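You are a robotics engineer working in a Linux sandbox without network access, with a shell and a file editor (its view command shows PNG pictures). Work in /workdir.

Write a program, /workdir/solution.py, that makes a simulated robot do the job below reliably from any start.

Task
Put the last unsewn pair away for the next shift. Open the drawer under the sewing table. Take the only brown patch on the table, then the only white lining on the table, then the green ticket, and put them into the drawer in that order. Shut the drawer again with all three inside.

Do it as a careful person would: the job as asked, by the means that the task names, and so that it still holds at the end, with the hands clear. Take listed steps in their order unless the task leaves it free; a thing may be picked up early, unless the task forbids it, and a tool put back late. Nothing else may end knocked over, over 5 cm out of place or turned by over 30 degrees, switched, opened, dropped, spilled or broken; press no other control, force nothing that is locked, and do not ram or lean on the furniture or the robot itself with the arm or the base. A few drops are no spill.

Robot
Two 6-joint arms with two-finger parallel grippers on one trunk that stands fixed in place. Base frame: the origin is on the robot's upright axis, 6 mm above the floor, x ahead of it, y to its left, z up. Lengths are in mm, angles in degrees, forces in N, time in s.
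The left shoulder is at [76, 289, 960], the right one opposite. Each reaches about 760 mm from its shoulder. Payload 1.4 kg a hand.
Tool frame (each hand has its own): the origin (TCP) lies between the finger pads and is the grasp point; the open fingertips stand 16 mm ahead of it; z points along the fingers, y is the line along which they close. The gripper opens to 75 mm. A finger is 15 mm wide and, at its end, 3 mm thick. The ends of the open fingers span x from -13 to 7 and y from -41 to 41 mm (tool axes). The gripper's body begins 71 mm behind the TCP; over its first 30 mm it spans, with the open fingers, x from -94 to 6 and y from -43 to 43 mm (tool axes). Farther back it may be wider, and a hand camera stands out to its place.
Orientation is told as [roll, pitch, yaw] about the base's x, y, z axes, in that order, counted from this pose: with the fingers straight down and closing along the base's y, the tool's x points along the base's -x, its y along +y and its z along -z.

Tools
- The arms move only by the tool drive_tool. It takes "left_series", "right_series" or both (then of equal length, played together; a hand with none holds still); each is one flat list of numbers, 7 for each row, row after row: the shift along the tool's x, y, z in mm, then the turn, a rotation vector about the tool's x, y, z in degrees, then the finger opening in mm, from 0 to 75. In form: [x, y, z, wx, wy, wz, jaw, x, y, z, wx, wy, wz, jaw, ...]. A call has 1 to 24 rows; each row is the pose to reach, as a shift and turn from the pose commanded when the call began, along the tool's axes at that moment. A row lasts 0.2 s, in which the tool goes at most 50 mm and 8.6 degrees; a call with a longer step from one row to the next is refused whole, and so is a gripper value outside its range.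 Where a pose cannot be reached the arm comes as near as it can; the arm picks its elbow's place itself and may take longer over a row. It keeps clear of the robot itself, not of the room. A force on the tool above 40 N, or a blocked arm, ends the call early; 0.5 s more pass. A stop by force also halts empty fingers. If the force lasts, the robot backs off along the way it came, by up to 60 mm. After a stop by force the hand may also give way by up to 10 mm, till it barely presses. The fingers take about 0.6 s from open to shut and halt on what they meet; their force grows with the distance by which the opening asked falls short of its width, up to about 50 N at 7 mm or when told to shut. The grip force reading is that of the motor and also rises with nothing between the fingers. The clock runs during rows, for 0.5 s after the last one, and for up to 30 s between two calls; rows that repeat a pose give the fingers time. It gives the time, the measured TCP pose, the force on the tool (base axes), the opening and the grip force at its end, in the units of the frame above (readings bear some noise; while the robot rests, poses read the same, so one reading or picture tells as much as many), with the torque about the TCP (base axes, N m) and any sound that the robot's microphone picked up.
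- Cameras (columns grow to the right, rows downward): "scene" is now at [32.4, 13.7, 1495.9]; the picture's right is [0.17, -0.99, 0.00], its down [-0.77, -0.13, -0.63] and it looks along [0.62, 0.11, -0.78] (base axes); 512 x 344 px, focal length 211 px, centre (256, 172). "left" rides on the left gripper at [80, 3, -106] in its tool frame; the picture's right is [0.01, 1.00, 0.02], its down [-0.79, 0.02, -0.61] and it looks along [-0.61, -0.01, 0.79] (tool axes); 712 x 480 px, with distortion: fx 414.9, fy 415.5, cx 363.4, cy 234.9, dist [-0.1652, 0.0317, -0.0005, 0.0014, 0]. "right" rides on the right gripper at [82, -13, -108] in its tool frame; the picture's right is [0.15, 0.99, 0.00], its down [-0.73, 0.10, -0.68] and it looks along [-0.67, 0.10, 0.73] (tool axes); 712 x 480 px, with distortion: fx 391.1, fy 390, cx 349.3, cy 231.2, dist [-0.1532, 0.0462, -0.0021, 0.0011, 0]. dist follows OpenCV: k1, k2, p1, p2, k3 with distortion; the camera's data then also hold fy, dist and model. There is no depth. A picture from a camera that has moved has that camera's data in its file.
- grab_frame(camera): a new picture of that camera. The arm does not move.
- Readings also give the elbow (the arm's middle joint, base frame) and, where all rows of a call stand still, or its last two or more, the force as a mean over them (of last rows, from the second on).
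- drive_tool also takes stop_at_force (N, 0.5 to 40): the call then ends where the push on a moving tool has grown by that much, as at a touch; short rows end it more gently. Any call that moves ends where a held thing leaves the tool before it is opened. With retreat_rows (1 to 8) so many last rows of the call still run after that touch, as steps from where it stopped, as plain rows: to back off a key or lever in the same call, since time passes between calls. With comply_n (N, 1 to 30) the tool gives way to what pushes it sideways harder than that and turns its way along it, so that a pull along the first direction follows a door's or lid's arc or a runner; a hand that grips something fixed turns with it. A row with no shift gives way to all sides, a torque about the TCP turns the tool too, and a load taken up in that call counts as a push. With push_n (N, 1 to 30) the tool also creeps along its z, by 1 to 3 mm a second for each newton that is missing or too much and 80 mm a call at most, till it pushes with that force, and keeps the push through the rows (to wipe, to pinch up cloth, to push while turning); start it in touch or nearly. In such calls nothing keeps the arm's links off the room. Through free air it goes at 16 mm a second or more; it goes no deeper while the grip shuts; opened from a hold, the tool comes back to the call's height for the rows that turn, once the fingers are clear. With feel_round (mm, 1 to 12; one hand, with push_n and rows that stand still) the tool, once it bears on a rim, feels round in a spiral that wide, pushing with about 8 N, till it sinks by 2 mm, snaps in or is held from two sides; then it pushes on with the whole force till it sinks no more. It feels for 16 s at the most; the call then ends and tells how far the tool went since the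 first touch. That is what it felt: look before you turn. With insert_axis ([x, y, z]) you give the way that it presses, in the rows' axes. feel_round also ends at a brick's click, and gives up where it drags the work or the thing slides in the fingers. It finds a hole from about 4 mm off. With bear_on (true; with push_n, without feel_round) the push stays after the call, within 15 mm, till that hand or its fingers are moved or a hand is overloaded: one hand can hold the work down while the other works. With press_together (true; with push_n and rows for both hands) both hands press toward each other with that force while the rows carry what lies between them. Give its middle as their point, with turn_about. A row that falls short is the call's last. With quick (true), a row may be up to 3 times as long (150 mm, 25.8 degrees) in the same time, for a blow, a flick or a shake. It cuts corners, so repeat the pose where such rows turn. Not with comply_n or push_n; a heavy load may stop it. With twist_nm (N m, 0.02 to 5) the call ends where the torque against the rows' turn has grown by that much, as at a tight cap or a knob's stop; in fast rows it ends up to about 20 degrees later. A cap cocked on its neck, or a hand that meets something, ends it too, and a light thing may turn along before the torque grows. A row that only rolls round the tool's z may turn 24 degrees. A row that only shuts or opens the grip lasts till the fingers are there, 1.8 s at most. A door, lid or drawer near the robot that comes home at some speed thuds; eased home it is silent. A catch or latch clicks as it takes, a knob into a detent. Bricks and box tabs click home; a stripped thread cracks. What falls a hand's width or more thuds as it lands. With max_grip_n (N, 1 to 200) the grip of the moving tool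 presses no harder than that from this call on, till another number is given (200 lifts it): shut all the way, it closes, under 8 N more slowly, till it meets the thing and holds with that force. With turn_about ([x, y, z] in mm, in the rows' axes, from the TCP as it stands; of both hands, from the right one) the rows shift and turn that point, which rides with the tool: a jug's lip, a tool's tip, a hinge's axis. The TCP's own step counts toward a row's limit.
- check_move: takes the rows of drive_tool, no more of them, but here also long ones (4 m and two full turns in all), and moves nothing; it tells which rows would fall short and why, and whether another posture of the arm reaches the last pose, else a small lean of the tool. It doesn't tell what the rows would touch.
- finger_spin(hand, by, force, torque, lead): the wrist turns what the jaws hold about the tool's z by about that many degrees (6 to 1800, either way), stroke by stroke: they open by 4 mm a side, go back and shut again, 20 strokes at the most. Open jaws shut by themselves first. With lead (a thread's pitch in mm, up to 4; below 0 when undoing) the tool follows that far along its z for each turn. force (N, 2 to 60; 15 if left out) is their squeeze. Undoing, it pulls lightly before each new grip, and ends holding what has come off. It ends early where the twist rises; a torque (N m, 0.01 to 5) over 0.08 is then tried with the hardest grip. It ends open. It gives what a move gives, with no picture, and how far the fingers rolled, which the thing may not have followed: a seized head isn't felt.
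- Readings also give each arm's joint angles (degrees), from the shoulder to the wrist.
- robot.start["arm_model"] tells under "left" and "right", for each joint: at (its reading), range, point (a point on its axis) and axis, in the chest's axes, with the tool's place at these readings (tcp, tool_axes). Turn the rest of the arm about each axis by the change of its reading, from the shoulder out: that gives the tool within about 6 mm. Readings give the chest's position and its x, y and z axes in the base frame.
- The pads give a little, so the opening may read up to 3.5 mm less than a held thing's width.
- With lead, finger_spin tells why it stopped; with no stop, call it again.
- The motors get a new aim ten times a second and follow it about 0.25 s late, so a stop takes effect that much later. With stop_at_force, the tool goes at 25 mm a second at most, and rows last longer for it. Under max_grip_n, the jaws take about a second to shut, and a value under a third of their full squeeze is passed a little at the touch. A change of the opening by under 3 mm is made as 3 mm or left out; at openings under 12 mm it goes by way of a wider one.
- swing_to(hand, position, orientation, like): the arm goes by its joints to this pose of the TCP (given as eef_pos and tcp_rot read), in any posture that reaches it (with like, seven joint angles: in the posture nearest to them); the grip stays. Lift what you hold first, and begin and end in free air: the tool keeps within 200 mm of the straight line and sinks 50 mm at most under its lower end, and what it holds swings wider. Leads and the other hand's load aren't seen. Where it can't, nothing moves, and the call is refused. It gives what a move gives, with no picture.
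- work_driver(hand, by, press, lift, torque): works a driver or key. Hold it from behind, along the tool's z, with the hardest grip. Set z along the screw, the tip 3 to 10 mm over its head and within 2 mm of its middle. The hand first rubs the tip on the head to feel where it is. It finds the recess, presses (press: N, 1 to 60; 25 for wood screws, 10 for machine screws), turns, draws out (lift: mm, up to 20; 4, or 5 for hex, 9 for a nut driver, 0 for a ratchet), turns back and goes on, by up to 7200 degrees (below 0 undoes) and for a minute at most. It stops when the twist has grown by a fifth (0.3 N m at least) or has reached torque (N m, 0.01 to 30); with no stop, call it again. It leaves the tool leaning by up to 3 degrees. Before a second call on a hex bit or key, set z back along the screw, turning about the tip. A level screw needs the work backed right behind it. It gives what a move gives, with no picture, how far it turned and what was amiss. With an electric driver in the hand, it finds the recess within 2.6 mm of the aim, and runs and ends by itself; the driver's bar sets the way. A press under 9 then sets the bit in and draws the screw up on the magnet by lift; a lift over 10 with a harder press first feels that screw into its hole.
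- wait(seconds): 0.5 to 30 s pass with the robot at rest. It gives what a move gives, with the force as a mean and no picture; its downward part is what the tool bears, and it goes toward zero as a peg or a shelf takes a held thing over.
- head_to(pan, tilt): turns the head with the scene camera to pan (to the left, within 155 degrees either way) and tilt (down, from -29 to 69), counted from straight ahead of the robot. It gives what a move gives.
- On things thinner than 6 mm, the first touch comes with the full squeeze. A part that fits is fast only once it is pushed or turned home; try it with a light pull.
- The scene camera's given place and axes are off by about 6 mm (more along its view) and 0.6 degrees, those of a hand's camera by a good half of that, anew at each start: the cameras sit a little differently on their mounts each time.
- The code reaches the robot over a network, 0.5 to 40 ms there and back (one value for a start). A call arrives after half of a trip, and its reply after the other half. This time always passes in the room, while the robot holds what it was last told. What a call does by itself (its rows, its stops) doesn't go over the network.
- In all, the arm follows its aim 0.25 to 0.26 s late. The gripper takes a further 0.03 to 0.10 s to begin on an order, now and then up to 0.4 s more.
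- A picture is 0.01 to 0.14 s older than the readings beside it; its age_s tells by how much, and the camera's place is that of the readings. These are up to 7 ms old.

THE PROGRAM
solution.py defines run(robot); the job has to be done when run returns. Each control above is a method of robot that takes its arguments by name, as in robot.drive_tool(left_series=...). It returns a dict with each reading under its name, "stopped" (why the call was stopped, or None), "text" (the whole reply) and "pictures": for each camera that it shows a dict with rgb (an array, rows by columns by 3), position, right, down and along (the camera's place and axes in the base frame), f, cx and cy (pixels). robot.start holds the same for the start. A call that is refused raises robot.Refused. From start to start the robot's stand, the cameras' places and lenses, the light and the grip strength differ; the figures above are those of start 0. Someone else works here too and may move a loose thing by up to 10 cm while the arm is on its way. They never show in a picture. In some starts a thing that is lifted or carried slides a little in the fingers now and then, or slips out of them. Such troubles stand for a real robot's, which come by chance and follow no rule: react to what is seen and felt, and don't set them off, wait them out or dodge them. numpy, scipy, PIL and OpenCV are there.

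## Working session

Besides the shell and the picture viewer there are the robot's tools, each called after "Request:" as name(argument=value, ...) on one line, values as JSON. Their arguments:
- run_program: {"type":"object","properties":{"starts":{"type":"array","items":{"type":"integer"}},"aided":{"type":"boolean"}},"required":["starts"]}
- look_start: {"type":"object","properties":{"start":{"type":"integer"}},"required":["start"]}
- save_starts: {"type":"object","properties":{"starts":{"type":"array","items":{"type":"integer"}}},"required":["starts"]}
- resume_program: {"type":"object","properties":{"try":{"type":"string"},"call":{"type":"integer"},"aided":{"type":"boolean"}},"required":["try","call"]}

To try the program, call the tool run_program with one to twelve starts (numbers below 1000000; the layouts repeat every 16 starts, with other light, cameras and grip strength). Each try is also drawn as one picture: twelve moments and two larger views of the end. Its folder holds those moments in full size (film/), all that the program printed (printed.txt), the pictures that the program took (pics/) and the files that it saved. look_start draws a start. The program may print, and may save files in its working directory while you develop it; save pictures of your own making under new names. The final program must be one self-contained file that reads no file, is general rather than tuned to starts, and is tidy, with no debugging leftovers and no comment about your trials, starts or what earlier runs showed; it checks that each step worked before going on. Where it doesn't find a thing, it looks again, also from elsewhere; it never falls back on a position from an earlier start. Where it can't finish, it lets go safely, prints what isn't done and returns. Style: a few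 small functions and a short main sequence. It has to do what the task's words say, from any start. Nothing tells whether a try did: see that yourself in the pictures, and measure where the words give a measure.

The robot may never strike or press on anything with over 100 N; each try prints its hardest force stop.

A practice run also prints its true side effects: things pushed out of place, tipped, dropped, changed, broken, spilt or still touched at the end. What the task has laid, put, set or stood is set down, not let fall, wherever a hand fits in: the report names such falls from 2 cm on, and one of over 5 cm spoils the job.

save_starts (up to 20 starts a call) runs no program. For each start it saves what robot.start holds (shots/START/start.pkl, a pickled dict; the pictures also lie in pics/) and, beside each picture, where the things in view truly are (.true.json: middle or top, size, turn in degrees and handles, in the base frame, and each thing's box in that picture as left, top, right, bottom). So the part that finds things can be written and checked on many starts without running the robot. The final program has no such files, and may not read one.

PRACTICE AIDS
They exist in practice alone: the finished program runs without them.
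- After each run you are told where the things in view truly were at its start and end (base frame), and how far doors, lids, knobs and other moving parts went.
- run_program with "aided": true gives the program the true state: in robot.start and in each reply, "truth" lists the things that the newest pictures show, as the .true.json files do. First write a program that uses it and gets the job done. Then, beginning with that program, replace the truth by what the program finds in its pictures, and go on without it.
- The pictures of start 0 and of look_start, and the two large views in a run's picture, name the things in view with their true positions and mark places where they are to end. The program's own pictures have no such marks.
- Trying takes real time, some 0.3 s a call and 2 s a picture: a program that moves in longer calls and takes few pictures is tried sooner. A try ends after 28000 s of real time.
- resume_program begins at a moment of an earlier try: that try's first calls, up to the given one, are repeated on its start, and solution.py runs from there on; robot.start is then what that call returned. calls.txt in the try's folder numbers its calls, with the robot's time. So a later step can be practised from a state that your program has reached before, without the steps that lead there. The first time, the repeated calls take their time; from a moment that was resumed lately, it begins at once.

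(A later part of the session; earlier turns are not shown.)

```bash
cd /workdir && cat src/10_head.py src/20_arm.py
```

```text
"""Put the brown patch, the white lining and the green ticket into the sewing table's drawer.

Each piece is slid part way over the table's front edge, taken by its faces and laid down.

Table frame (mm): the origin lies on the top's front edge above the drawer's middle;
u runs into the table, v along the edge to the left, w up.
"""
import re
from contextlib import suppress
from functools import partial
from itertools import product

import cv2
import numpy as np
from scipy import ndimage, optimize
from scipy.spatial.transform import Rotation

PATCH, LINING, TICKET = "brown patch", "white lining", "green ticket"
SIZES = {PATCH: (135, 165), LINING: (127, 157), TICKET: (52, 52)}  # roughly

# The furniture's build; where it stands is found by the cameras and by touch.
TOP = ((0, -945, -40), (825, 280, 0))
MACHINE = ((90, -900, 0), (320, -245, 315))
THREAD_STAND = ((300, -945, 0), (560, -600, 900))
USUAL_HEIGHT = 760
HANDLE = np.array([-14.5, 0.0, -82.0])  # middle of the bar when the drawer is shut
DRAWER_FLOOR = -108
PULL, OPEN_ENOUGH = 215, 165
OVERHANG = 20  # enough to grip, too little for cloth to droop or card to tip

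# The robot's build: the plate under its shoulders, and balls (x, y, z, radius) round a hand.
PLATE = ((-150, -415, 855), (160, 415, 895))
HAND = np.array([(-25, 12, -60, 20), (-25, -12, -60, 20), (-20, 24, -90, 22), (-20, -24, -90, 22),
                 (-68, 24, -90, 26), (-68, -24, -90, 26), (-44, 0, -125, 35), (-44, 0, -166, 38),
                 (30, 0, -120, 18), (88, 0, -116, 30)], float)
FINGER = np.array([(x, y, 17) for x in (-12, 6) for y in (-2, 4)]
                  + [(x, y, z) for x in (-50, -8) for y in (-2, 36) for z in (-58, -75)], float)
CAMERA, CAMERA_AXIS = np.array([81.0, 0, -107]), np.array([-0.64, 0, 0.77])  # roughly, in the tool frame
PARKED = {"left": (112, 10), "right": (-85, -18)}  # the swing and lean of an idle upper arm
TIP = np.array([-3.0, 0.0, 16.0])  # the fingertips' middle in the tool frame
FINGERS_DOWN = np.diag([-1.0, 1.0, -1.0])
FINGERS_AHEAD = np.array([[0.0, 0, 1], [0, 1, 0], [-1, 0, 0]])
UP = np.array([0.0, 0.0, 1.0])


class Trouble(Exception):
    """A step could not be done."""


# ---------------------------------------------------------------- geometry

def turn(vector):
    return cv2.Rodrigues(np.radians(np.asarray(vector, float)))[0]


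def turn_vector(matrix):
    return Rotation.from_matrix(matrix).as_rotvec(degrees=True)


def length(vector):
    return float(np.linalg.norm(vector))


def between(first, last, share):
    """The pose that lies a share of the straight way from one pose to another."""
    return first[0] + (last[0] - first[0]) * share, turn(turn_vector(last[1] @ first[1].T) * share) @ first[1]


def box_distance(points, box):
    excess = np.maximum(np.array(box[0]) - points, points - np.array(box[1]))
    return np.linalg.norm(np.maximum(excess, 0), axis=1) + np.minimum(excess.max(axis=1), 0)


class Table:
    """The table frame, and how far the drawer stands out."""

    def __init__(self, origin, axes, pulled=0.0):
        self.origin, self.axes, self.pulled = np.array(origin, float), axes, pulled

    def base(self, local):
        return self.origin + np.asarray(local, float) @ self.axes.T

    def local(self, base):
        return (np.asarray(base) - self.origin) @ self.axes

    def shifted(self, shift, rotation=(0, 0, 0)):
        return Table(self.base(shift), self.axes @ turn(rotation), self.pulled)

    def pose(self, tip, dip, lean, roll, back=0.0):
        """A hand pose `back` short of `tip`: the fingers dip below u, lean toward v and roll."""
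        axes = self.axes @ turn([0, dip, 0]) @ turn([0, 0, lean]) @ turn([roll, 0, 0]) @ FINGERS_AHEAD
        return self.base(tip) - back * axes[:, 2], axes

    def handle(self):
        return HANDLE - (self.pulled, 0, 0)

    def with_drawer(self, pulled):
        return Table(self.origin, self.axes, pulled)

    def distance(self, points):
        front, points = 18 - self.pulled, self.local(points)
        walls = [((front, -133, -112), (front + 5, 133, -50)),
                 ((front, 127, -112), (30, 133, -50)), ((front, -133, -112), (30, -127, -50))]
        return np.min([box_distance(points, box) for box in (TOP, MACHINE, THREAD_STAND, *walls)], axis=0)


# ---------------------------------------------------------------- arms

class Chain:
    """One arm's kinematics. A pose is the fingertips' place and the tool's axes.

    Angles count from the posture with the upper arm upright and all the rest pointing ahead.
    """

    def __init__(self, start, side):
        model = start["arm_model"][side]
        used = [i for i, (low, high) in enumerate(model["range"]) if high > low]
        home = np.array([0, 0, 90, 0, 90, 0])
        points = np.vstack([np.array(model["point"])[used], model["tcp"]]) + start["chest position"]
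        axes = np.array(model["axis"])[used]
        for i, angle in enumerate(home - np.array(model["at"])[used]):
            rotation = turn(axes[i] * angle)
            points[i + 1:] = points[i] + (points[i + 1:] - points[i]) @ rotation.T
            axes[i + 1:] = axes[i + 1:] @ rotation.T
        signs = np.sign(axes.sum(axis=1, keepdims=True))
        self.limits = np.sort((np.array(model["range"])[used] - home[:, None]) * signs)
        self.limits[2, 0], self.limits[4] = -54, (-78, 78)  # beyond, elbow and wrist are nearly singular
        points[4, 2] = points[5, 2]
        points[5] = points[4]
        points[6] += FINGERS_AHEAD @ TIP
        self.foot, self.links = points[0], np.diff(points, axis=0)

    def forward(self, angles):
        """The joints' places, ending with the fingertips, and the tool's axes."""
        places, rotation = [self.foot], np.eye(3)
        for axis, angle, link in zip(np.eye(3)[[2, 1, 1, 1, 2, 0]], angles, self.links):
            rotation = rotation @ turn(axis * angle)
            places.append(places[-1] + rotation @ link)
        return np.array(places), rotation @ FINGERS_AHEAD

    def pose(self, angles):
        places, axes = self.forward(angles)
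        return places[-1], axes

    def inverse(self, pose):
        """The angles for a pose, and how many degrees they keep from their ends."""
        rotation = pose[1] @ FINGERS_AHEAD.T
        wrist = pose[0] - rotation @ self.links[5] - self.foot
        swing = np.arctan2(wrist[1], wrist[0])
        m = turn([0, 0, -np.degrees(swing)]) @ rotation
        pitch = np.arctan2(-m[2, 0], m[0, 0])
        upper, fore, neck = np.linalg.norm(self.links[1:4], axis=1)
        out = np.hypot(*wrist[:2]) - neck * np.cos(pitch) - self.links[0, 0]
        up = wrist[2] + neck * np.sin(pitch) - self.links[0, 2]
        bend = np.arccos(np.clip((out ** 2 + up ** 2 - upper ** 2 - fore ** 2) / (2 * upper * fore), -1, 1))
        shoulder = np.arctan2(out, up) - np.arctan2(fore * np.sin(bend), upper + fore * np.cos(bend))
        elbow = bend - np.arctan2(self.links[2, 0], self.links[2, 2])
        angles = np.degrees([swing, shoulder, elbow, pitch - shoulder - elbow,
                             np.arcsin(np.clip(m[1, 0], -1, 1)), np.arctan2(-m[1, 2], m[1, 1])])
        return angles, min(np.min(angles - self.limits[:, 0]), np.min(self.limits[:, 1] - angles))

    def clearance(self, table, angles, jaw):
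        """How far the hand (but for its fingers) and the forearm keep from the furniture and the trunk."""
        places, axes = self.forward(angles)
        hand = HAND[:, :3] - TIP
        hand[:2, 1] += (jaw / 2, -jaw / 2)
        balls = np.vstack([places[-1] + hand @ axes.T, np.linspace(places[2], places[3], 4)])
        gaps = np.minimum(table.distance(balls), box_distance(balls, PLATE) - 15)
        return np.min(gaps - np.r_[HAND[:, 3], 45, 35, 35, 50])

    def room(self, table, pose, jaw=0.0):
        """How easily a pose is taken: the least of its clearance and its joints' spare travel."""
        angles, spare = self.inverse(pose)
        return 3 * spare if spare < 0 else min(3 * spare, self.clearance(table, angles, jaw))

    def sweep(self, postures):
        """Closely spaced postures along straight joint moves through the given ones."""
        way = []
        for a, b in zip(postures, postures[1:]):
            fine = [self.pose(angles) for angles in np.linspace(a, b, 9)]
            widest = max(max(length(q[0] - p[0]) / 36, length(turn_vector(p[1].T @ q[1])) / 7.5)
                         for p, q in zip(fine, fine[1:]))
            way += list(np.linspace(a, b, int(8 * widest) + 2)[1:])
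        return way


class Arm:
    """Moves one hand. `aim` is the pose that it was last told to take, `offset` is where in the
    table frame it last found the top's front edge by its own readings."""

    def __init__(self, robot, side):
        self.robot, self.side = robot, side
        self.chain = Chain(robot.start, side)
        self.reading = robot.start
        self.aim, self.jaw, self.offset = self.pose(), self.width(), np.zeros(3)

    def pose(self):
        angles = self.reading[self.side + "_tcp_rot"]
        axes = Rotation.from_euler("xyz", angles, degrees=True).as_matrix() @ FINGERS_DOWN
        return self.reading[self.side + "_eef_pos"] + axes @ TIP, axes

    def lowest(self, table):
        """The height (w) of the lowest corner of the shut fingertips."""
        place, axes = self.pose()
        return table.local(place)[2] - np.abs(axes[2, :2]) @ (7.5, 3)

    def force(self):
        return np.array(self.reading[self.side + "_force"])

    def width(self):
        return float(np.clip(self.reading[self.side + "_gripper_width"], 0, 75))

    def holds(self):
        """Whether the shut fingers have a sheet between them."""
        return 0.5 < self.width() < 6

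    def look(self):
        """A picture from the hand's camera, with a mask of what the gripper hides in it."""
        picture = dict(self.robot.grab_frame(camera=self.side)["pictures"][self.side])
        place, axes = self.pose()
        finger = FINGER + (0, self.width() / 2, 0)
        hidden = np.zeros(picture["rgb"].shape[:2], np.uint8)
        for part in (finger, finger * (1, -1, 1)):
            corners = np.column_stack(project(picture, place + (part - TIP) @ axes.T))
            cv2.fillConvexPoly(hidden, cv2.convexHull(np.int32(corners)), 1)
        return dict(picture, hidden=hidden > 0)

    def follow(self, poses, **options):
        """Drive through poses, one a row. False if the robot stopped on the way."""
        for first in range(0, len(poses), 18):
            part = poses[first:first + 18]
            place, axes = self.aim
            rows = [np.r_[(p - a @ TIP - place) @ axes + TIP, turn_vector(axes.T @ a), self.jaw]
                    for p, a in part]
            self.reading = self.robot.drive_tool(**{self.side + "_series": np.ravel(rows).tolist()}, **options)
            short = re.search(r"row (\d+): .*?short by ([\d.]+) mm and ([\d.]+) deg", self.reading["text"])
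            if self.reading["stopped"]:
                self.aim = self.pose()
                return False
            if short:  # the call has ended part way through a row that is out of reach
                last, wanted = [self.aim, *part][int(short[1]) - 1:][:2]
                whole = length(wanted[0] - last[0]) + length(turn_vector(wanted[1] @ last[1].T))
                missing = float(short[2]) + float(short[3])
                self.aim = between(wanted, last, missing / max(whole, missing, 0.1))
                return False
            self.aim = part[-1]
        return True

    def line(self, pose, step=30.0, **options):
        """Go straight to a pose, `step` mm a row."""
        angle = length(turn_vector(pose[1] @ self.aim[1].T))
        count = int(max(length(pose[0] - self.aim[0]) / step, angle / min(7, step / 2))) + 1
        return self.follow([between(self.aim, pose, i / count) for i in range(1, count + 1)], **options)

    def shift(self, by, step=30.0, **options):
        return self.line((self.aim[0] + by, self.aim[1]), step, **options)

    def reach(self, pose, step=30.0):
        """Go straight to a pose in free air and make up for what the soft joints leave."""
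        arrived = self.line(pose, step)
        miss = pose[0] - self.pose()[0]
        return self.shift(miss) if arrived and 2.5 < length(miss) < 16 else arrived

    def touch(self, direction, most, step=30.0):
        """Creep on in a direction till the hand is held up. False if it meets nothing."""
        gone, push = [self.pose()[0] @ direction], [-self.force() @ direction]
        while 6 * len(gone) < most + 18:
            if not self.shift(6 * direction, step):
                return bool(self.reading["stopped"])
            gone.append(self.pose()[0] @ direction)
            push.append(-self.force() @ direction)
            past_friction = gone[-1] - gone[0] > 5 or self.aim[0] @ direction - gone[-1] > 20
            stalled = past_friction and len(gone) > 2 and gone[-1] - gone[-3] < 3.5
            if stalled or gone[-1] - gone[-2] < 2 and push[-1] > max(16, push[-2] + 4):
                return True
        return False

    def relax(self):
        """Stop pressing on what the hand touches."""
        self.line(self.pose(), 12)

    def grip(self, jaw, **options):
        self.jaw = jaw
        self.follow([self.aim] * 2, **options)

    def route(self, table, pose):
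        """Poses along a short way to a pose that keeps well clear of everything."""
        def posture(end, shift):
            angles = self.chain.inverse((end[0] + shift, end[1]))[0]
            return np.clip(angles, *(self.chain.limits + (4, -4)).T)

        def exits(end):
            lifted, backed = posture(end, 70 * UP), posture(end, -50 * end[1][:, 2])
            return [[], [lifted], [posture(end, 150 * UP)], [lifted, raised(lifted[0])], [backed, raised(backed[0])]]

        def gap(angles):
            place, axes = self.chain.pose(angles)
            tips = place + np.outer((-0.5, 0.5), axes[:, 1] * self.jaw)
            return min(table.distance(tips).min() - 8, self.chain.clearance(table, angles, self.jaw))

        here, there = self.chain.inverse(self.aim)[0], self.chain.inverse(pose)[0]
        ways = [self.chain.sweep([here, *a, *b[::-1], there]) for a, b in product(exits(self.aim), exits(pose))]
        way, gaps = min(((way, np.array([gap(angles) for angles in way])) for way in ways),
                        key=lambda offer: np.sum(1 + np.maximum(50 - offer[1], 0) ** 3 / 1500))
        if gaps.min() < min(12, gap(here) - 6, gap(there) - 6):
            raise Trouble(f"the {self.side} arm has no clear way")
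        return [self.chain.pose(angles) for angles in way[:-1]] + [pose]

    def travel(self, table, pose):
        """Go to a pose through free air."""
        if length(self.aim[0] - self.pose()[0]) > 25:
            self.aim = self.pose()
        if not self.follow(self.route(table, pose)):
            raise Trouble(f"the {self.side} arm was stopped on its way")


def raised(swing, lean=-18.0):
    """The posture that holds a hand high and near its shoulder."""
    return np.array([swing, lean, -30 - lean, 78, 0, 0])


class Cell:
    """The robot with its two arms, and what it knows of the table."""

    def __init__(self, robot):
        self.robot = robot
        self.arms = [Arm(robot, "left"), Arm(robot, "right")]
        self.table = Table((0, 0, -2000), np.eye(3))  # out of the way until it is found
        self.busy = None
        self.tried = []
        self.drawer_before = {}  # how the drawer looked before each piece's turn

    def look(self):
        """A picture from the head, with the hands out of the way."""
        self.use(None)
        return self.robot.grab_frame(camera="scene")["pictures"]["scene"]

    def park(self, arm):
        """Hold a hand high and to the side, out of the head's view of the work."""
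        arm.travel(self.table, arm.chain.pose(raised(*PARKED[arm.side])))

    def use(self, arm):
        if self.busy not in (None, arm):
            self.park(self.busy)
        self.busy = arm

    def choose(self, what, options, stages, cost):
        """The arm and option whose stages, each (table, pose, jaw), are reached best and cheapest.
        What has been tried before in the same step costs more."""
        def price(arm, option):
            repeats = sum(key == (what, arm) and length(np.subtract(option, old)) < 20 for key, old in self.tried)
            return cost(*option) + 3 * (arm is not self.busy) + 5 * repeats

        offers = sorted(((price(*offer), *offer) for offer in product(self.arms, options)), key=lambda o: o[0])
        best, best_score = None, -np.inf
        for expense, arm, option in offers:
            room, needed = 30.0, max(4, np.exp((best_score + expense) / 25))
            for stage in stages(*option):
                if room <= needed:
                    break
                room = min(room, arm.chain.room(*stage))
            if room > needed:
                best, best_score = (arm, option), 25 * np.log(room) - expense
                self.score = room
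        if best is None:
            raise Trouble(f"no hand can reach to {what}")
        self.tried.append(((what, best[0]), best[1]))
        return best
```

```bash
cd /workdir && cat src/40_steps.py
```

```text
# ---------------------------------------------------------------- the drawer

def survey(cell):
    """Find the table and its drawer, with both hands out of the way."""
    for arm in cell.arms:
        swing = arm.chain.inverse(arm.aim)[0][0]
        arm.travel(cell.table, arm.chain.pose(raised(swing)))
        cell.park(arm)
    for pan in (5, 45, -25, 80, -60):
        cell.robot.head_to(pan=pan, tilt=50)
        rough = find_table(cell.look())
        if rough is None:
            continue
        x, y, _ = rough.base((100, 0, 0))
        cell.robot.head_to(pan=float(np.degrees(np.arctan2(y, x))), tilt=50)
        picture = cell.look()
        table = find_table(picture)
        handle = table and find_pull(picture, table, 80)
        if handle is not None:
            cell.table = table.shifted((0, handle[1], 0)).with_drawer(handle[0])
            return
    raise Trouble("the table and its drawer were not found")


def watch_drawer(cell):
    """A picture from the head; the drawer's place is taken from it."""
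    picture = cell.look()
    handle = find_pull(picture, cell.table, 10)
    if handle is not None:
        cell.table.pulled = handle[0]
    return picture


def handle_view(table, dip, lean, roll):
    """A pose before the handle from which the hand's camera sees all of it."""
    place, axes = table.pose(table.handle(), dip + table.pulled / 20, lean, roll, 65)
    return place + 18 * axes[:, 0], axes


def plan_drawer(cell, goals):
    table = cell.table

    def stages(goal, first, last, lean, roll):
        end = table.with_drawer(goal)
        yield end, table.pose(end.handle(), last, lean, roll, 35), 30
        yield table, handle_view(table, first, lean, roll), 46
        for pulled, dip in np.linspace((table.pulled, first), (goal, last), 4):
            drawer = table.with_drawer(pulled)
            yield drawer.shifted((12, 0, 0)), table.pose(drawer.handle(), dip, lean, roll, -14), 24

    def cost(goal, first, last, lean, roll):
        steep = sum(0.3 * abs(dip - 42) if pulled < 80 else 0.1 * abs(dip - 55)
                    for pulled, dip in ((table.pulled, first), (goal, last)))
        return steep + 0.15 * abs(lean) + 0.4 * abs(goals[0] - goal)

    dips = (35, 42, 50, 60, 70, 80)
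    return cell.choose("the drawer's handle", product(goals, dips, dips, range(-30, 31, 15), (90, -90)), stages, cost)


def grip_handle(cell, arm, stance):
    """Close the fingers on the handle's bar. Gives the table as this hand finds it, or None."""
    table, arm.jaw = cell.table, 46
    arm.travel(table, handle_view(table, *stance))
    offset = find_handle(arm.look(), table, 40)
    if offset is None:
        return None
    table, arm.jaw = table.shifted(offset), 34
    arm.reach(table.pose(table.handle(), *stance, 28))
    offset = find_handle(arm.look(), table, 20)
    table = table if offset is None else table.shifted(offset)
    arm.reach(table.pose(table.handle(), *stance, -14), 12)
    arm.grip(0)
    return table


def move_drawer(cell, goals):
    """Take the drawer by its handle to one of the goals; a goal of 0 eases it home."""
    arm, (goal, first, last, lean, roll) = plan_drawer(cell, goals)
    cell.use(arm)
    table = grip_handle(cell, arm, (first, lean, roll))
    if table is None:
        return False
    arrived = False
    if 6 < arm.width() < 14:
        inward, along, _ = table.axes.T
        end = table.pose(table.with_drawer(max(goal, 18)).handle(), last, lean, roll, -14)
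        moving = arm.line(end, 12)
        for _ in range(6):
            place, axes = arm.pose()
            left, sag = (end[0] - place) @ inward, turn_vector(end[1] @ axes.T) @ along
            if not moving or abs(left) < 5:
                break
            moving = arm.line((arm.aim[0] + inward * np.clip(left, -25, 25),
                               turn(along * sag * min(1, 25 / abs(left))) @ arm.aim[1]), 8)
        arrived = abs(left) < 25 and (goal > 0 or arm.touch(inward, 50, 0.8)) and arm.width() > 6
        cell.table.pulled = goal + left
        arm.relax()
    arm.grip(30)
    arm.shift(-50 * arm.aim[1][:, 2], 15)
    return arrived


def open_drawer(cell):
    for _ in range(4):
        move_drawer(cell, (PULL, PULL - 15, PULL - 30))
        watch_drawer(cell)
        if cell.table.pulled > OPEN_ENOUGH:
            return
    raise Trouble("the drawer did not open")


def shut_drawer(cell):
    for _ in range(4):
        home = move_drawer(cell, (0,))
        watch_drawer(cell)
        if home and cell.table.pulled < 7:
            return
    raise Trouble("the drawer did not shut")


# ---------------------------------------------------------------- the pieces

def plan_slide(cell, places):
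    """An arm and a stance for shut fingertips at these places, with a good view of the front edge."""
    table = cell.table

    def stages(*stance):
        return ((table, table.pose(place, *stance), 0) for place in places)

    def cost(dip, lean, roll):
        axes = table.axes.T @ table.pose((0, 0, 0), dip, lean, roll)[1]
        askew = np.degrees(np.arctan2(abs(axes[0, 1]), abs(axes[1, 1])))
        camera_height = axes[2] @ (CAMERA - TIP)
        faces_end = (axes[1] @ CAMERA_AXIS > 0) * max(1, places[0][1] / 12)
        return 0.2 * np.hypot(dip - 75, lean) + 0.15 * abs(askew - 45) + 0.3 * max(0, 80 - camera_height) + faces_end

    stances = product(range(35, 106, 10), range(-45, 46, 15), (-65, -50, -35, -15, 15, 35, 50, 65))
    return cell.choose("the piece", stances, stages, cost)


def plan_take(cell, what, piece, spots, wanted):
    """An arm, a spot (v) on the edge and the stances to take a piece there and lay it down."""
    table = cell.table.with_drawer(cell.table.pulled + 20)  # the hand may come near the drawer's front
    ends = (-70,) if piece == TICKET else (-115, -100, -85)

    def stages(v, dip, lean, roll, end, steep):
        down = np.array([end, -15, DRAWER_FLOOR + 24])
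        yield table, table.pose((-55, v, 0), dip, lean, roll), 56
        yield table, table.pose((5, v, 0), dip, lean, roll), 56
        yield table, table.pose(down + (-25, 0, 10), steep + 10, lean, roll), 36
        yield table, table.pose((end + 15, -15, 10), steep + 10, lean, roll), 36
        yield table, table.pose(down, steep, lean, roll), 36
        yield table, table.pose((-55, v, 50), dip, lean, roll), 56
        yield table, table.pose((-55, -15, 0), dip + 10, lean, roll), 0

    def cost(v, dip, lean, roll, end, steep):
        return 0.1 * abs(v - wanted) + 0.5 * dip + 0.2 * abs(lean) + 0.15 * (end - ends[0]) + 0.1 * steep

    options = product(spots, (12, 18, 24, 30), range(-30, 31, 15), (-90, 90), ends, (50, 60, 70))
    return cell.choose(what, options, stages, cost)


def look_down(cell, piece, place):
    """A picture of a place on the top from a hand held over it."""
    def view(*stance):
        spot, axes = cell.table.pose((*place, 0), *stance)
        return spot - axes @ (CAMERA + 230 * CAMERA_AXIS - TIP), axes

    def slant(*stance):
        return 40 * (1 + view(*stance)[1][2] @ CAMERA_AXIS)

    stances = product(range(45, 126, 10), (-30, 0, 30), range(-90, 91, 45))
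    arm, stance = cell.choose(f"look for the {piece}", stances, lambda *s: [(cell.table, view(*s), 0)], slant)
    cell.use(arm)
    arm.jaw = 0
    arm.travel(cell.table, view(*stance))
    return Plan(arm.look(), cell.table.shifted(arm.offset))


def locate(cell, piece, picture):
    """The outline of a piece on the top: in a head picture, else as the hands see it from nearby."""
    outline = Plan(picture, cell.table).outline(piece)
    for place in product((80, 190), (160, 20, -120)):
        if outline is None:
            with suppress(Trouble):
                outline = look_down(cell, piece, place).outline(piece)
    if outline is None:
        raise Trouble(f"the {piece} was not found")
    return outline


def press_on(cell, piece, place, spot):
    """Set shut fingertips on a piece's middle, following it if it is moved. Gives the arm, or None."""
    for _ in range(4):
        ends = (place, (SIZES[piece][0] / 2 - 15, spot))
        arm, stance = plan_slide(cell, [(*end, height) for end in ends for height in (0, 65)])
        cell.use(arm)
        table, arm.jaw = cell.table.shifted(arm.offset), 0
        arm.travel(table, table.pose((*place, 65), *stance))
        outline = Plan(arm.look(), table).outline(piece)
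        if outline is None and piece != LINING:
            return None
        seen = place if outline is None else middle(outline)
        if length(seen - place) < 30:
            break
        place = seen
    above = table.pose((*(place + seen) / 2, 32), *stance)
    arm.line(above, 12)
    arm.shift((above[0] - arm.pose()[0]) * (1, 1, 0) - 4 * UP)
    if not arm.touch(-UP, 75):
        arm.shift(UP * 100)
        return None
    arm.offset[2] = arm.lowest(cell.table)
    return arm


def see_overhang(arm, table, piece):
    """The frame of the edge as a hand over the top sees it, and the piece's outline in it or None."""
    picture = arm.look()
    outline = Plan(picture, table).outline(piece, table.local(arm.pose()[0])[:2])
    if outline is None:
        return table, None
    edge = find_edge(picture, table, 0, middle(outline)[1], 145 if piece == LINING else 0) or table
    return edge, edge.local(table.base(outline @ np.eye(2, 3)))[:, :2]


def slide_to_edge(cell, piece, outline, harder):
    """Slide a piece till it juts out over the drawer. Gives its middle there (v), or None."""
    spot = plan_take(cell, "the table's edge", piece, range(-85, 101, 15), middle(outline)[1])[1][0]
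    arm = press_on(cell, piece, middle(outline), spot)
    if arm is None:
        return None
    table = cell.table.shifted(arm.offset)
    farthest = table.local(arm.pose()[0])[0] - outline[:, 0].min() - OVERHANG - 22
    arm.shift(UP * (arm.pose()[0] - arm.aim[0] - 14 - harder))
    for _ in range(24):
        table, outline = see_overhang(arm, table.shifted(UP * arm.lowest(table)), piece)
        tips = table.local(arm.pose()[0])[:2]
        if outline is None or cv2.pointPolygonTest(np.float32(outline), tuple(tips), True) < -15:
            break
        aside = spot - tips[1] if abs(spot - tips[1]) > 12 else 0
        overhang = min(OVERHANG, np.ptp(outline[:, 0]) / 2 - 13) - (8 if aside else 0)
        outward = min(outline[:, 0].min() + overhang, tips[0] - 10, cell.table.local(arm.pose()[0])[0] - farthest)
        if not aside and -5 < outward < 2.5:
            break
        most = max(20, tips[0] - 110)
        step = (np.clip(-outward, -most, most), np.clip(aside, -45, 45) if outward < 12 else 0, 0)
        if not arm.shift(cell.table.axes @ step, 8):
            break
    arm.relax()
    arm.shift(cell.table.axes @ (3, 0, 40), 10)
    table, outline = see_overhang(arm, table, piece)
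    arm.offset[0] = np.clip(cell.table.local(table.base((0, spot, 0)))[0], -25, 25)
    return middle(outline)[1] if outline is not None and 10 < -outline[:, 0].min() < 34 else None


def sight_edge(picture, table, piece, v):
    """The line of sight onto the top's front edge, as an equation for its u and w; or None."""
    seen = find_edge(picture, table, 2, v, 125 if piece == LINING else 0)
    if seen is None:
        return None
    camera, edge = table.local([picture["position"], seen.base((0, v, 0))])
    return (edge[2] - camera[2]) / camera[0], 1, edge[2]


def take(arm, table, piece, v, stance):
    """Grip the part that juts out by its faces. Gives the table as this hand finds it, or None."""
    def solve(*equations):
        rows = np.array(equations)
        u, w = np.linalg.lstsq(rows[:, :2], rows[:, 2], rcond=None)[0]
        frame = table.shifted((u, 0, w))
        return frame, v if piece == LINING else Plan(picture, frame).crossing(piece)

    arm.jaw, sights = 56, []
    arm.travel(table, table.pose((-55, v, 50), *stance))
    for u in (-58, -26):
        picture = arm.look()
        sights.append(sight_edge(picture, table, piece, v))
        edge, v = solve(*sights, (0.1, 0, 0)) if sights[-1] else (None, None)
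        if v is None:
            return None
        arm.reach(edge.pose((u, v, 3), *stance), 15)
    if not arm.touch(table.axes[:, 0], 60):  # the lower fingertip meets the top's front face
        return None
    face = table.local(arm.pose()[0])[0] - arm.jaw / 2 * np.sin(np.radians(stance[0]))
    edge, v = solve(sights[-1], (1, 0, face))
    if v is None:
        return None
    arm.reach(edge.pose((-2, v, 9), *stance), 8)
    arm.grip(0)
    return edge if arm.holds() else None


def back_off(arm, table):
    """Leave the top's edge with an empty hand."""
    arm.grip(56)
    arm.shift(table.axes[:, 0] * np.clip(-55 - table.local(arm.aim[0])[0], -80, 0), 12)
    arm.shift(UP * (50 - table.local(arm.aim[0])[2]), 15)


def lay(arm, table, v, stance, end, steep):
    """Draw the held piece off the top and down onto the drawer's floor, and let go of it there."""
    dip, lean, roll = stance
    down = np.array([end, v, DRAWER_FLOOR + 24])
    way = [table.pose((-25, table.local(arm.aim[0])[1], 14), *stance),
           table.pose((-55, v, 2), dip + 10, lean, roll), table.pose(down, steep, lean, roll)]
    for pose in way:
        if not arm.line(pose, 10) and not (arm.holds() and arm.line(pose, 10)):
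            break
    else:
        arm.reach(way[-1])
        arm.grip(36)
        arm.line(table.pose(down + (-25, 0, 10), steep + 10, lean, roll), 6)
    arm.line((table.base((end + 15, v, 10)), arm.aim[1]), 15)


def put_away(cell, piece):
    """Bring a piece from the top into the drawer, until the head camera sees it lie there."""
    for attempt in range(6):
        picture = watch_drawer(cell)
        drawer = Plan(picture, cell.table, DRAWER_FLOOR + 8)
        if drawer.in_drawer(piece, cell.drawer_before.setdefault(piece, drawer)):
            return
        if cell.table.pulled < OPEN_ENOUGH:
            open_drawer(cell)
            continue
        v = slide_to_edge(cell, piece, locate(cell, piece, picture), min(3 * attempt, 9))
        if v is None:
            continue
        arm, (_, *stance, end, steep) = plan_take(cell, f"the {piece}'s rim", piece, [v], v)
        cell.use(arm)
        table = take(arm, cell.table.shifted(arm.offset), piece, v, stance)
        if table:
            off_middle = table.local(arm.aim[0])[1] - v
            lay(arm, table, np.clip(-20, off_middle - 20, off_middle + 20), stance, end, steep)
        else:
            back_off(arm, cell.table)
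    raise Trouble(f"the {piece} could not be brought into the drawer")


def let_go(cell):
    """Open the working hand and take it away from the work."""
    arm = cell.busy
    if arm:
        arm.relax()
        arm.grip(30)
        arm.shift(-50 * arm.aim[1][:, 2], 15)
        cell.use(None)


def carry_out(cell, name, step):
    """Do a step, beginning it afresh after trouble. False if it can't be done."""
    cell.tried.clear()
    for _ in range(3):
        try:
            step(cell)
            return True
        except (Trouble, cell.robot.Refused) as reason:
            print(f"Could not {name}: {reason}.")
            with suppress(Trouble, cell.robot.Refused):
                let_go(cell)
    return False


def run(robot):
    cell = Cell(robot)
    steps = [("find the table", survey), ("open the drawer", open_drawer),
             *((f"put the {piece} in", partial(put_away, piece=piece)) for piece in (PATCH, LINING, TICKET)),
             ("shut the drawer", shut_drawer)]
    for done, (name, step) in enumerate(steps):
        if not carry_out(cell, name, step):
            print(f"Not done: {', '.join(name for name, _ in steps[done:])}.")
            return
    print("The patch, the lining and the ticket lie in the shut drawer.")
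```

```bash
cd /workdir && cat src/30_vision.py src/35_pieces.py; cat dev/log.py dev/mk.sh dev/ed.py
```

```text
# ---------------------------------------------------------------- seeing

def project(picture, points):
    """Pixel columns and rows of base-frame points."""
    offset = points - picture["position"]
    depth = np.maximum(offset @ picture["along"], 1e-3)
    x, y = offset @ picture["right"] / depth, offset @ picture["down"] / depth
    k1, k2, p1, p2, k3 = picture.get("dist", np.zeros(5))
    r2 = x * x + y * y
    gain = 1 + r2 * (k1 + r2 * (k2 + r2 * k3))
    column = picture["cx"] + picture["f"] * (x * gain + 2 * p1 * x * y + p2 * (r2 + 2 * x * x))
    row = picture["cy"] + picture.get("fy", picture["f"]) * (y * gain + p1 * (r2 + 2 * y * y) + 2 * p2 * x * y)
    return np.where(r2 < 4, column, -9), np.where(r2 < 4, row, -9)


def sample(picture, image, points):
    """What an image holds where the points show in it; NaN for points out of view."""
    column, row = project(picture, points)
    return ndimage.map_coordinates(image, [row, column], order=1, cval=np.nan)


def colours(picture, blur=0.7):
    return np.log(cv2.GaussianBlur(picture["rgb"].astype(np.float32), (0, 0), blur) + 8)


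def brightness(picture, blur=0.7):
    """The logarithm of a picture's brightness; NaN where the gripper hides the view."""
    return np.where(picture.get("hidden", False), np.nan, colours(picture, blur).mean(axis=2))


def grid(us, vs, ws=(0.0,)):
    return np.stack(np.meshgrid(us, vs, ws, indexing="ij"), axis=-1).squeeze()


def contrast(bright, dark, most):
    return np.clip(np.nan_to_num(bright - dark), -most, most) / most


def find_table(picture):
    """The frame in which the top's bright rectangle fits best; None if too little of its rim shows."""
    image, step = brightness(picture, 1.0), 10
    (_, right, _), (depth, left, _) = TOP
    us, vs = np.arange(100, 1700, step), np.arange(-1700, 1100, step)
    deep, wide = depth // step, (left - right) // step
    best = (0.0, None)
    for yaw in np.arange(-110, 111, 2.0):
        frame = Table((0, 0, USUAL_HEIGHT), turn([0, 0, yaw]))
        view = sample(picture, image, frame.base(grid(us, vs)))
        along = np.cumsum(contrast(np.roll(view, -1, 0), np.roll(view, 2, 0), 0.5), axis=1)
        across = np.cumsum(contrast(np.roll(view, 1, 1), np.roll(view, -2, 1), 0.5), axis=0)
        long_sides, short_sides = along[:, wide:] - along[:, :-wide], across[deep:] - across[:-deep]
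        back = ndimage.maximum_filter1d(-long_sides, 11, axis=0)
        score = (long_sides[:-deep] + short_sides[:, wide:] + back[deep:] / 2) / (1.5 * wide + deep)
        i, j = np.unravel_index(score.argmax(), score.shape)
        if score[i, j] > best[0]:
            best = (score[i, j], frame.shifted((us[i], vs[j + wide] - left, 0)))
    find_table.score = best[0]
    if best[0] < 0.5:
        return None
    table = best[1]
    for _ in range(2):
        table = find_edge(picture, table, 0, 0.0) or table
    return table


def find_edge(picture, table, axis, v, covered=0.0):
    """The table frame, moved along u (axis 0) or w (axis 2) and turned onto the top's front edge
    as it shows on both sides of v, where a stretch of it may be `covered`; or None."""
    image = brightness(picture)
    camera = table.local(picture["position"])
    offsets, slants, vs = np.arange(-40, 40.1, 1.0), np.arange(-10, 10.1, 0.25), np.arange(-270, 271, 6.0)
    vs = vs[(np.abs(vs) >= covered / 2) & (v + vs < TOP[1][1])]
    points = np.zeros((len(offsets), len(slants), len(vs), 3))
    points[..., 1] = v + vs
    points[..., axis] = offsets[:, None, None] + np.tan(np.radians(slants))[:, None] * vs
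    pixel = np.linalg.norm(grid([0], v + vs) - camera, axis=1, keepdims=True) / picture["f"]
    inward = np.array([camera[2], 0, -camera[0]]) / length(camera[::2]) * np.maximum(1.5, pixel)

    def rise(line):
        inner, outer, beyond = (sample(picture, image, table.base(line + k * inward)) for k in (1, -1, -3))
        return np.tanh(np.nan_to_num(inner - np.fmax(outer, beyond)) / 0.18), np.nan_to_num(inner)

    steps, level = rise(points)
    lit = np.clip(1 + 0.8 * (level - np.nanpercentile(image, 95)), 0.15, 1)
    upper = score = (steps * lit).sum(axis=2) / 70 - (slants / 40) ** 2
    if camera[0] < -20:  # the face's lower edge shows too and tells the two edges apart
        lower = rise(points + (0, 0, TOP[0][2]))[0].sum(axis=2) / 70
        score = upper + 0.5 * ndimage.maximum_filter(lower, (21, 17))
    i, j = np.unravel_index(score.argmax(), score.shape)
    find_edge.score = upper[i, j], offsets[i], slants[j]
    if upper[i, j] < 0.06 + min(abs(offsets[i]), 16) / 400:
        return None
    across = np.eye(3)[axis]
    return table.shifted(across * offsets[i] + (0, v, 0), np.cross((0, slants[j], 0), across)).shifted((0, -v, 0))


def handle_shape():
    """Points along the middle of the handle's bow, from the bar's middle, and its direction there."""
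    half = np.array([(22, 44.5), (17, 44.5), (12, 44.5), (8, 43.5), (4.5, 41.5), (2, 39), (0.5, 35.5),
                     (0, 30), (0, 22), (0, 14), (0, 5)])
    points = np.c_[np.vstack([half, half[::-1] * (1, -1)]), np.zeros(2 * len(half))]
    return points, np.gradient(points, axis=0)


def handle_profile(picture, image, table, places, offsets, tilt=(0, 0, 0)):
    """What an image holds beside the bow's middle line, for the handle at each of the places."""
    points, tangents = (part @ turn(tilt).T for part in handle_shape())
    sideways = np.cross(tangents, places.mean(axis=0) + points - table.local(picture["position"]))
    sideways /= np.linalg.norm(sideways, axis=1, keepdims=True)
    return sample(picture, image, table.base(places[:, None] + points + np.multiply.outer(offsets, sideways)[:, None]))


def ridge(left, centre, right):
    return np.tanh(np.nan_to_num(centre - np.maximum(left, right)) / 0.4)


def find_pull(picture, table, within):
    """How far the drawer stands out and where its middle (v) is, by its handle in a head picture;
    None if that doesn't show."""
    shifts = grid(np.arange(-240, 8.0), np.arange(-within, within + 1, 2.0)).reshape(-1, 3)
    left, *centre, right = handle_profile(picture, brightness(picture, 0.4), table, HANDLE + shifts,
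                                          (-8, -2.5, 0, 2.5, 8))
    score = ridge(left, np.mean(centre, axis=0), right).mean(axis=1)
    u, v, _ = shifts[score.argmax()]
    find_pull.score = score.max(), shifts[score.argmax()]
    return (-u, v) if score.max() > 0.3 else None


def find_handle(picture, table, within):
    """How far from its expected place a hand's camera sees the handle, or None.
    The bow is shiny: it counts where it is bright and where its rims show."""
    image = brightness(picture, 1.5)
    sight = np.linalg.svd([table.handle() - table.local(picture["position"])])[2]  # along and across the view

    def match(offsets, tilt=np.zeros(3)):
        cut = handle_profile(picture, image, table, table.handle() + offsets, np.arange(-9, 10, 3), tilt)
        rims = np.tensordot((-1, 1, 0.3, 0.3, 1, -1), np.tanh(np.abs(np.diff(cut, axis=0)) / 0.15), 1)
        fits = np.nan_to_num(rims + ridge(cut[0], cut[2:5].mean(axis=0), cut[6]), nan=0.6) / 2
        thirds = np.array([third.mean(axis=1) for third in np.array_split(fits, 3, axis=1)])
        doubt = (offsets @ sight.T / within) ** 2 @ (0.4, 0.1, 0.1) + np.sum((tilt / 5) ** 2) * 0.01
        return thirds.mean(axis=0) + thirds.min(axis=0) - doubt

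    across = np.arange(-within, within + 1, 2.0)
    offsets = grid(across[::3], across, across).reshape(-1, 3) @ sight
    starts = [np.r_[layer[match(layer).argmax()], 0, 0, 0] for layer in np.array_split(offsets, 5)]
    best = min((optimize.minimize(lambda x: -match(x[None, :3], x[3:])[0], x, method="Nelder-Mead", options=dict(
        initial_simplex=np.vstack([x, x + 3 * np.eye(6)]), maxfev=300)) for x in starts), key=lambda r: r.fun)
    find_handle.score = -best.fun, best.x
    return best.x[:3] if best.fun < -0.85 else None


class Plan:
    """A picture laid flat on a level plane of the table frame. Colours are logarithms, counted
    from the top's own. A piece's outline is an array of places (u, v)."""

    CELL = 2.0

    def __init__(self, picture, table, level=0.0):
        places = grid(np.arange(-190, 380, self.CELL), np.arange(-360, 340, self.CELL), [level])
        rgb = np.array([sample(picture, image, table.base(places)) for image in cv2.split(colours(picture))])
        light = sample(picture, brightness(picture), table.base(places))
        top = np.median(rgb[:, light >= np.percentile(np.nan_to_num(light), 97) - 0.25], axis=1)
        red, green, blue = rgb = rgb - top[:, None, None]
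        self.places, self.light = places[..., :2], light - top.mean()
        self.tint = 1.5 * (blue - self.light)
        self.masks = {
            PATCH: (red - blue > 0.22) & (green - blue > 0.04) & (red - green > 0.08) & (red > -1.5),
            LINING: (np.ptp(rgb, axis=0) < 0.2) & (self.light > -0.7),
            TICKET: (green - red > 0.25) & (green - blue > 0.08) & (green > -1.6)}

    def outline(self, piece, near=None):
        """Where a piece lies on the top, or None."""
        if piece == LINING:
            return self.lining(near)
        mask = ndimage.binary_opening(self.masks[piece])
        labels, count = ndimage.label(ndimage.binary_dilation(mask, iterations=4))
        labels *= mask
        areas = np.bincount(labels[self.places[..., 0] > 0], minlength=count + 2)[1:] * self.CELL ** 2
        if areas.max() < 0.15 * np.prod(SIZES[piece]):
            return None
        return cv2.convexHull(self.places[labels == 1 + areas.argmax()].astype(np.float32))[:, 0].astype(float)

    def lining(self, near):
        """The lining is almost as pale as the top, so it is found by the faint steps round its shape.
        With `near`, it is known to lie there and any part of its rim will do."""
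        def steps(field, faint):
            slopes = np.nan_to_num(np.gradient(cv2.GaussianBlur(field, (0, 0), 1.0)))
            slopes *= counted / np.sqrt(cv2.GaussianBlur((slopes ** 2).sum(axis=0), (0, 0), 3.0) + faint ** 2)
            return -np.gradient(slopes[0], axis=0) - np.gradient(slopes[1], axis=1)

        counted, allowed = ndimage.binary_erosion(self.masks[LINING], iterations=4), self.places[..., 0] > 0
        if near is not None:
            counted, allowed = counted | (self.places[..., 0] < 4), np.linalg.norm(self.places - near, axis=-1) < 55
        layers = np.dstack([steps(self.tint, 0.005), steps(self.light, 0.006), self.masks[LINING]])

        def match(shape):
            rim = rounded_oblong(*shape)
            stamp = cv2.fillConvexPoly(np.zeros((121, 121), np.float32),
                                       np.int32(rim[:, ::-1] / self.CELL + 60.5), 1.0)
            tint, light, pale = np.moveaxis(cv2.filter2D(layers, -1, stamp, borderType=0), -1, 0)
            score = (1.5 * np.maximum(tint, 0) + 0.5 * np.abs(light)) * allowed * (pale > 0.55 * stamp.sum())
            best = np.unravel_index(score.argmax(), score.shape)
            return score[best] * self.CELL / cv2.arcLength(np.float32(rim), True), shape, rim + self.places[best]

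        def best_of(shapes):
            return max(map(match, shapes), key=lambda fit: fit[0])

        size = np.array(SIZES[LINING])
        fit = best_of(np.r_[size * scale, angle] for scale in (0.92, 0.99, 1.06, 1.13) for angle in range(0, 180, 15))
        for change in np.vstack([np.diag([6, 6, 4]), np.diag([3, 3, 2])]):
            fit = best_of(fit[1] + change * k for k in range(-2, 3))
        Plan.score, Plan.rim = fit[:2], fit[2]
        return fit[2] if fit[0] > (1.1 if near is None else 0.1) else None

    def in_drawer(self, piece, before):
        """Whether a piece shows in the drawer. The lining is told from the floor by what it brightens."""
        mask = self.masks[piece] & (self.places[..., 0] < 10) & (np.abs(self.places[..., 1]) < 125)
        if piece == LINING:
            mask &= self.light > before.light + 0.35
        return ndimage.binary_opening(mask, iterations=4).sum() * self.CELL ** 2 > 0.25 * np.prod(SIZES[piece])

    def crossing(self, piece):
        """The middle (v) of where a coloured piece crosses the top's front edge, or None."""
        cells = self.places[self.masks[piece] & (np.abs(self.places[..., 0] + 8) < 7)]
        return np.median(cells[:, 1]) if len(cells) > 12 else None


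def rounded_oblong(depth, width, angle):
    round_about = np.linspace(0, 2 * np.pi, 64, endpoint=False)
    circle = np.c_[np.cos(round_about), np.sin(round_about)]
    rim = circle / np.sum(circle ** 4, axis=1, keepdims=True) ** 0.25 * (depth / 2, width / 2)
    return rim @ turn([0, 0, angle])[:2, :2].T


def middle(outline):
    return (outline.min(axis=0) + outline.max(axis=0)) / 2




# ======== dev overlay
import pickle, sys, time
np.set_printoptions(precision=1,suppress=True,linewidth=200)
LOG=open('log.txt','w',buffering=1)
def log(*a): print(*a,file=LOG)
SPY=[]; CELL=[]; EXTRA=True
class Spy:
    def __init__(s,r):
        s._r=r; s.start=r.start; s.Refused=r.Refused; s.truth={}; s.n=0; s._T=None; s._note(r.start); s.last=r.start; s.piece=None
        s._frame()
    def _frame(s):
        d=s.truth.get('table drawer')
        if d and s._T is None:
            h=np.array(d['handles'][0])-np.array(d['axis'])*(d['now']+14.5)+(0,0,82)
            k=min(FRAMES,key=lambda f:length(np.array(f[0])-h))
            s._T=Table(k[0],turn([0,0,k[1]])); s._T.origin[2]=h[2] if abs(h[2]-k[0][2])>1.5 else k[0][2]
    @property
    def T(s): return s._T or (CELL and CELL[0].table) or Table((0,0,0),np.eye(3))
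    def _note(s,rep):
        for t in rep.get('truth') or []: s.truth[t['name']]=t
    def __getattr__(s,name):
        f=getattr(s._r,name)
        def g(**k):
            try: rep=f(**k)
            except s.Refused as e: log('REFUSED',name,e); raise
            s.n+=1; s._note(rep); s._frame()
            fr=sys._getframe(1); st=[]
            while fr and fr.f_code.co_name not in('run','_run','carry_out'):
                st.append(fr.f_code.co_name)
                if fr.f_code.co_name=='put_away': s.piece=fr.f_locals['piece']
                fr=fr.f_back
            st=[x for x in st if x not in('follow','<lambda>','<genexpr>','look','line','w','g','put_away')]
            tag='/'.join(st[:3][::-1])
            if name=='drive_tool':
                s.last=rep
                h='left' if 'left_series' in k else 'right'
                R=Rotation.from_euler("xyz",rep[h+'_tcp_rot'],degrees=True).as_matrix()@FINGERS_DOWN
                e=Rotation.from_matrix(s.T.axes.T@R@FINGERS_AHEAD.T).as_euler('YZX',degrees=True)
                ex=[l for l in rep['text'].split('\n') if l and not l.startswith(('left_','right_','clock','chest','head')) and 'allow a turn' not in l]
                p=rep[h+'_eef_pos']+R@TIP; aim=sys._getframe(1).f_locals['part'][-1][0]
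                log(f"{s.n} {rep['clock']} {tag} {h[0]}",s.T.local(p),'aim',np.round((aim-p)@s.T.axes).astype(int),np.round(e).astype(int),'F',np.round(np.array(rep[h+'_force'])@s.T.axes).astype(int),'w',rep[h+'_gripper_width'],round(rep[h+'_finger_force']),*(['!!']+ex if ex else []))
                if EXTRA and s._T and (st[:2] in(['grip','take'],['grip','lay']) or st[0]=='lay' and s.piece==TICKET and rep[h+'_gripper_width']>9): s.grab_frame(camera=h)
            elif name=='grab_frame':
                log(s.n,tag,'PIC',k['camera'])
                c=CELL[0]
                pickle.dump(dict(pictures=rep['pictures'],alltruth=s.truth,T=(s.T.origin,s.T.axes),tag=tag,piece=s.piece,last={k:v for k,v in s.last.items() if k.startswith(('left','right'))},table=(c.table.origin,c.table.axes,c.table.pulled) if c.table else None,stack=st),open(f"f{s.n:03d}_{k['camera']}.pkl",'wb'))
                s.tell([t['name'] for t in rep.get('truth') or []],k['camera']=='scene')
            return rep
        return g
    def tell(s,names,every):
        for m in names:
            t=s.truth[m]
            if m=='table drawer' and every: log('    TRUE drawer',t['now'])
            if 'own_corners' in t and s.piece and (s.piece.split()[-1] in m or every and 'strip' not in m): log('    TRUE',m,s.T.local(t['centre']),'top %.0f'%(t['top_z']-s.T.origin[2]),t['lies_open'],*[np.round(s.T.local(c)).astype(int) for c in t['own_corners']])
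def wrap(owner,name,say):
    f=getattr(owner,name) if owner else globals()[name]
    def w(*a,**k):
        r=f(*a,**k); log('      >',name,*say(r,*a)); return r
    if owner: setattr(owner,name,w)
    else: globals()[name]=w
def tdiff(t): return (SPY[0].T.local(t.origin),turn_vector(SPY[0].T.axes.T@t.axes)) if t else (None,)
def keep(kind,*a): pickle.dump(a,open(f'a{SPY[0].n:03d}_{kind}.pkl','wb')); return ''
wrap(None,'find_table',lambda r,*a:('%.2f'%find_table.score,*tdiff(r)))
wrap(None,'find_edge',lambda r,p,t,ax,v,*a:(keep('edge',vars(t),ax,v,*a),'%.2f %.0f %.1f'%find_edge.score,r and SPY[0].T.local(r.base((0,v,0)))))
wrap(None,'find_pull',lambda r,*a:(r and r[0],'%.2f'%find_pull.score[0],find_pull.score[1]))
wrap(None,'find_handle',lambda r,p,t,w:(keep('handle',vars(t),w),'%.2f'%find_handle.score[0],find_handle.score[1]))
wrap(Plan,'outline',lambda r,s,p,*a:(p,*((r.min(0),r.max(0),'mid',middle(r)) if r is not None else ('NONE',)),*(('%.2f'%Plan.score[0],Plan.score[1]) if p==LINING else ())))
wrap(Plan,'crossing',lambda r,*a:(r,))
wrap(Plan,'in_drawer',lambda r,s,p,*a:(p,r))
wrap(Cell,'choose',lambda r,s,what,*a:(what,r[0].side,np.array(r[1]),'room %.0f'%s.score))
_init=Cell.__init__
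def _i(s,r): _init(s,r); CELL.append(s)
Cell.__init__=_i
_run=run
def run(robot):
    SPY.append(Spy(robot)); _run(SPY[0])
cd /workdir; cat src/*.py dev/frames.py > dev/core.py; cat dev/core.py dev/log.py > solution.py
def sub(f,a,b):
    f='/workdir/src/'+f; s=open(f).read(); assert s.count(a)==1,(f,a,s.count(a)); open(f,'w').write(s.replace(a,b))
def span(f,a,b,new):
    f='/workdir/src/'+f; s=open(f).read(); i=s.index(a); j=s.index(b,i+1) if b else len(s); open(f,'w').write(s[:i]+new+s[j:])
H,A,V,P,S='10_head.py','20_arm.py','30_vision.py','35_pieces.py','40_steps.py'
```

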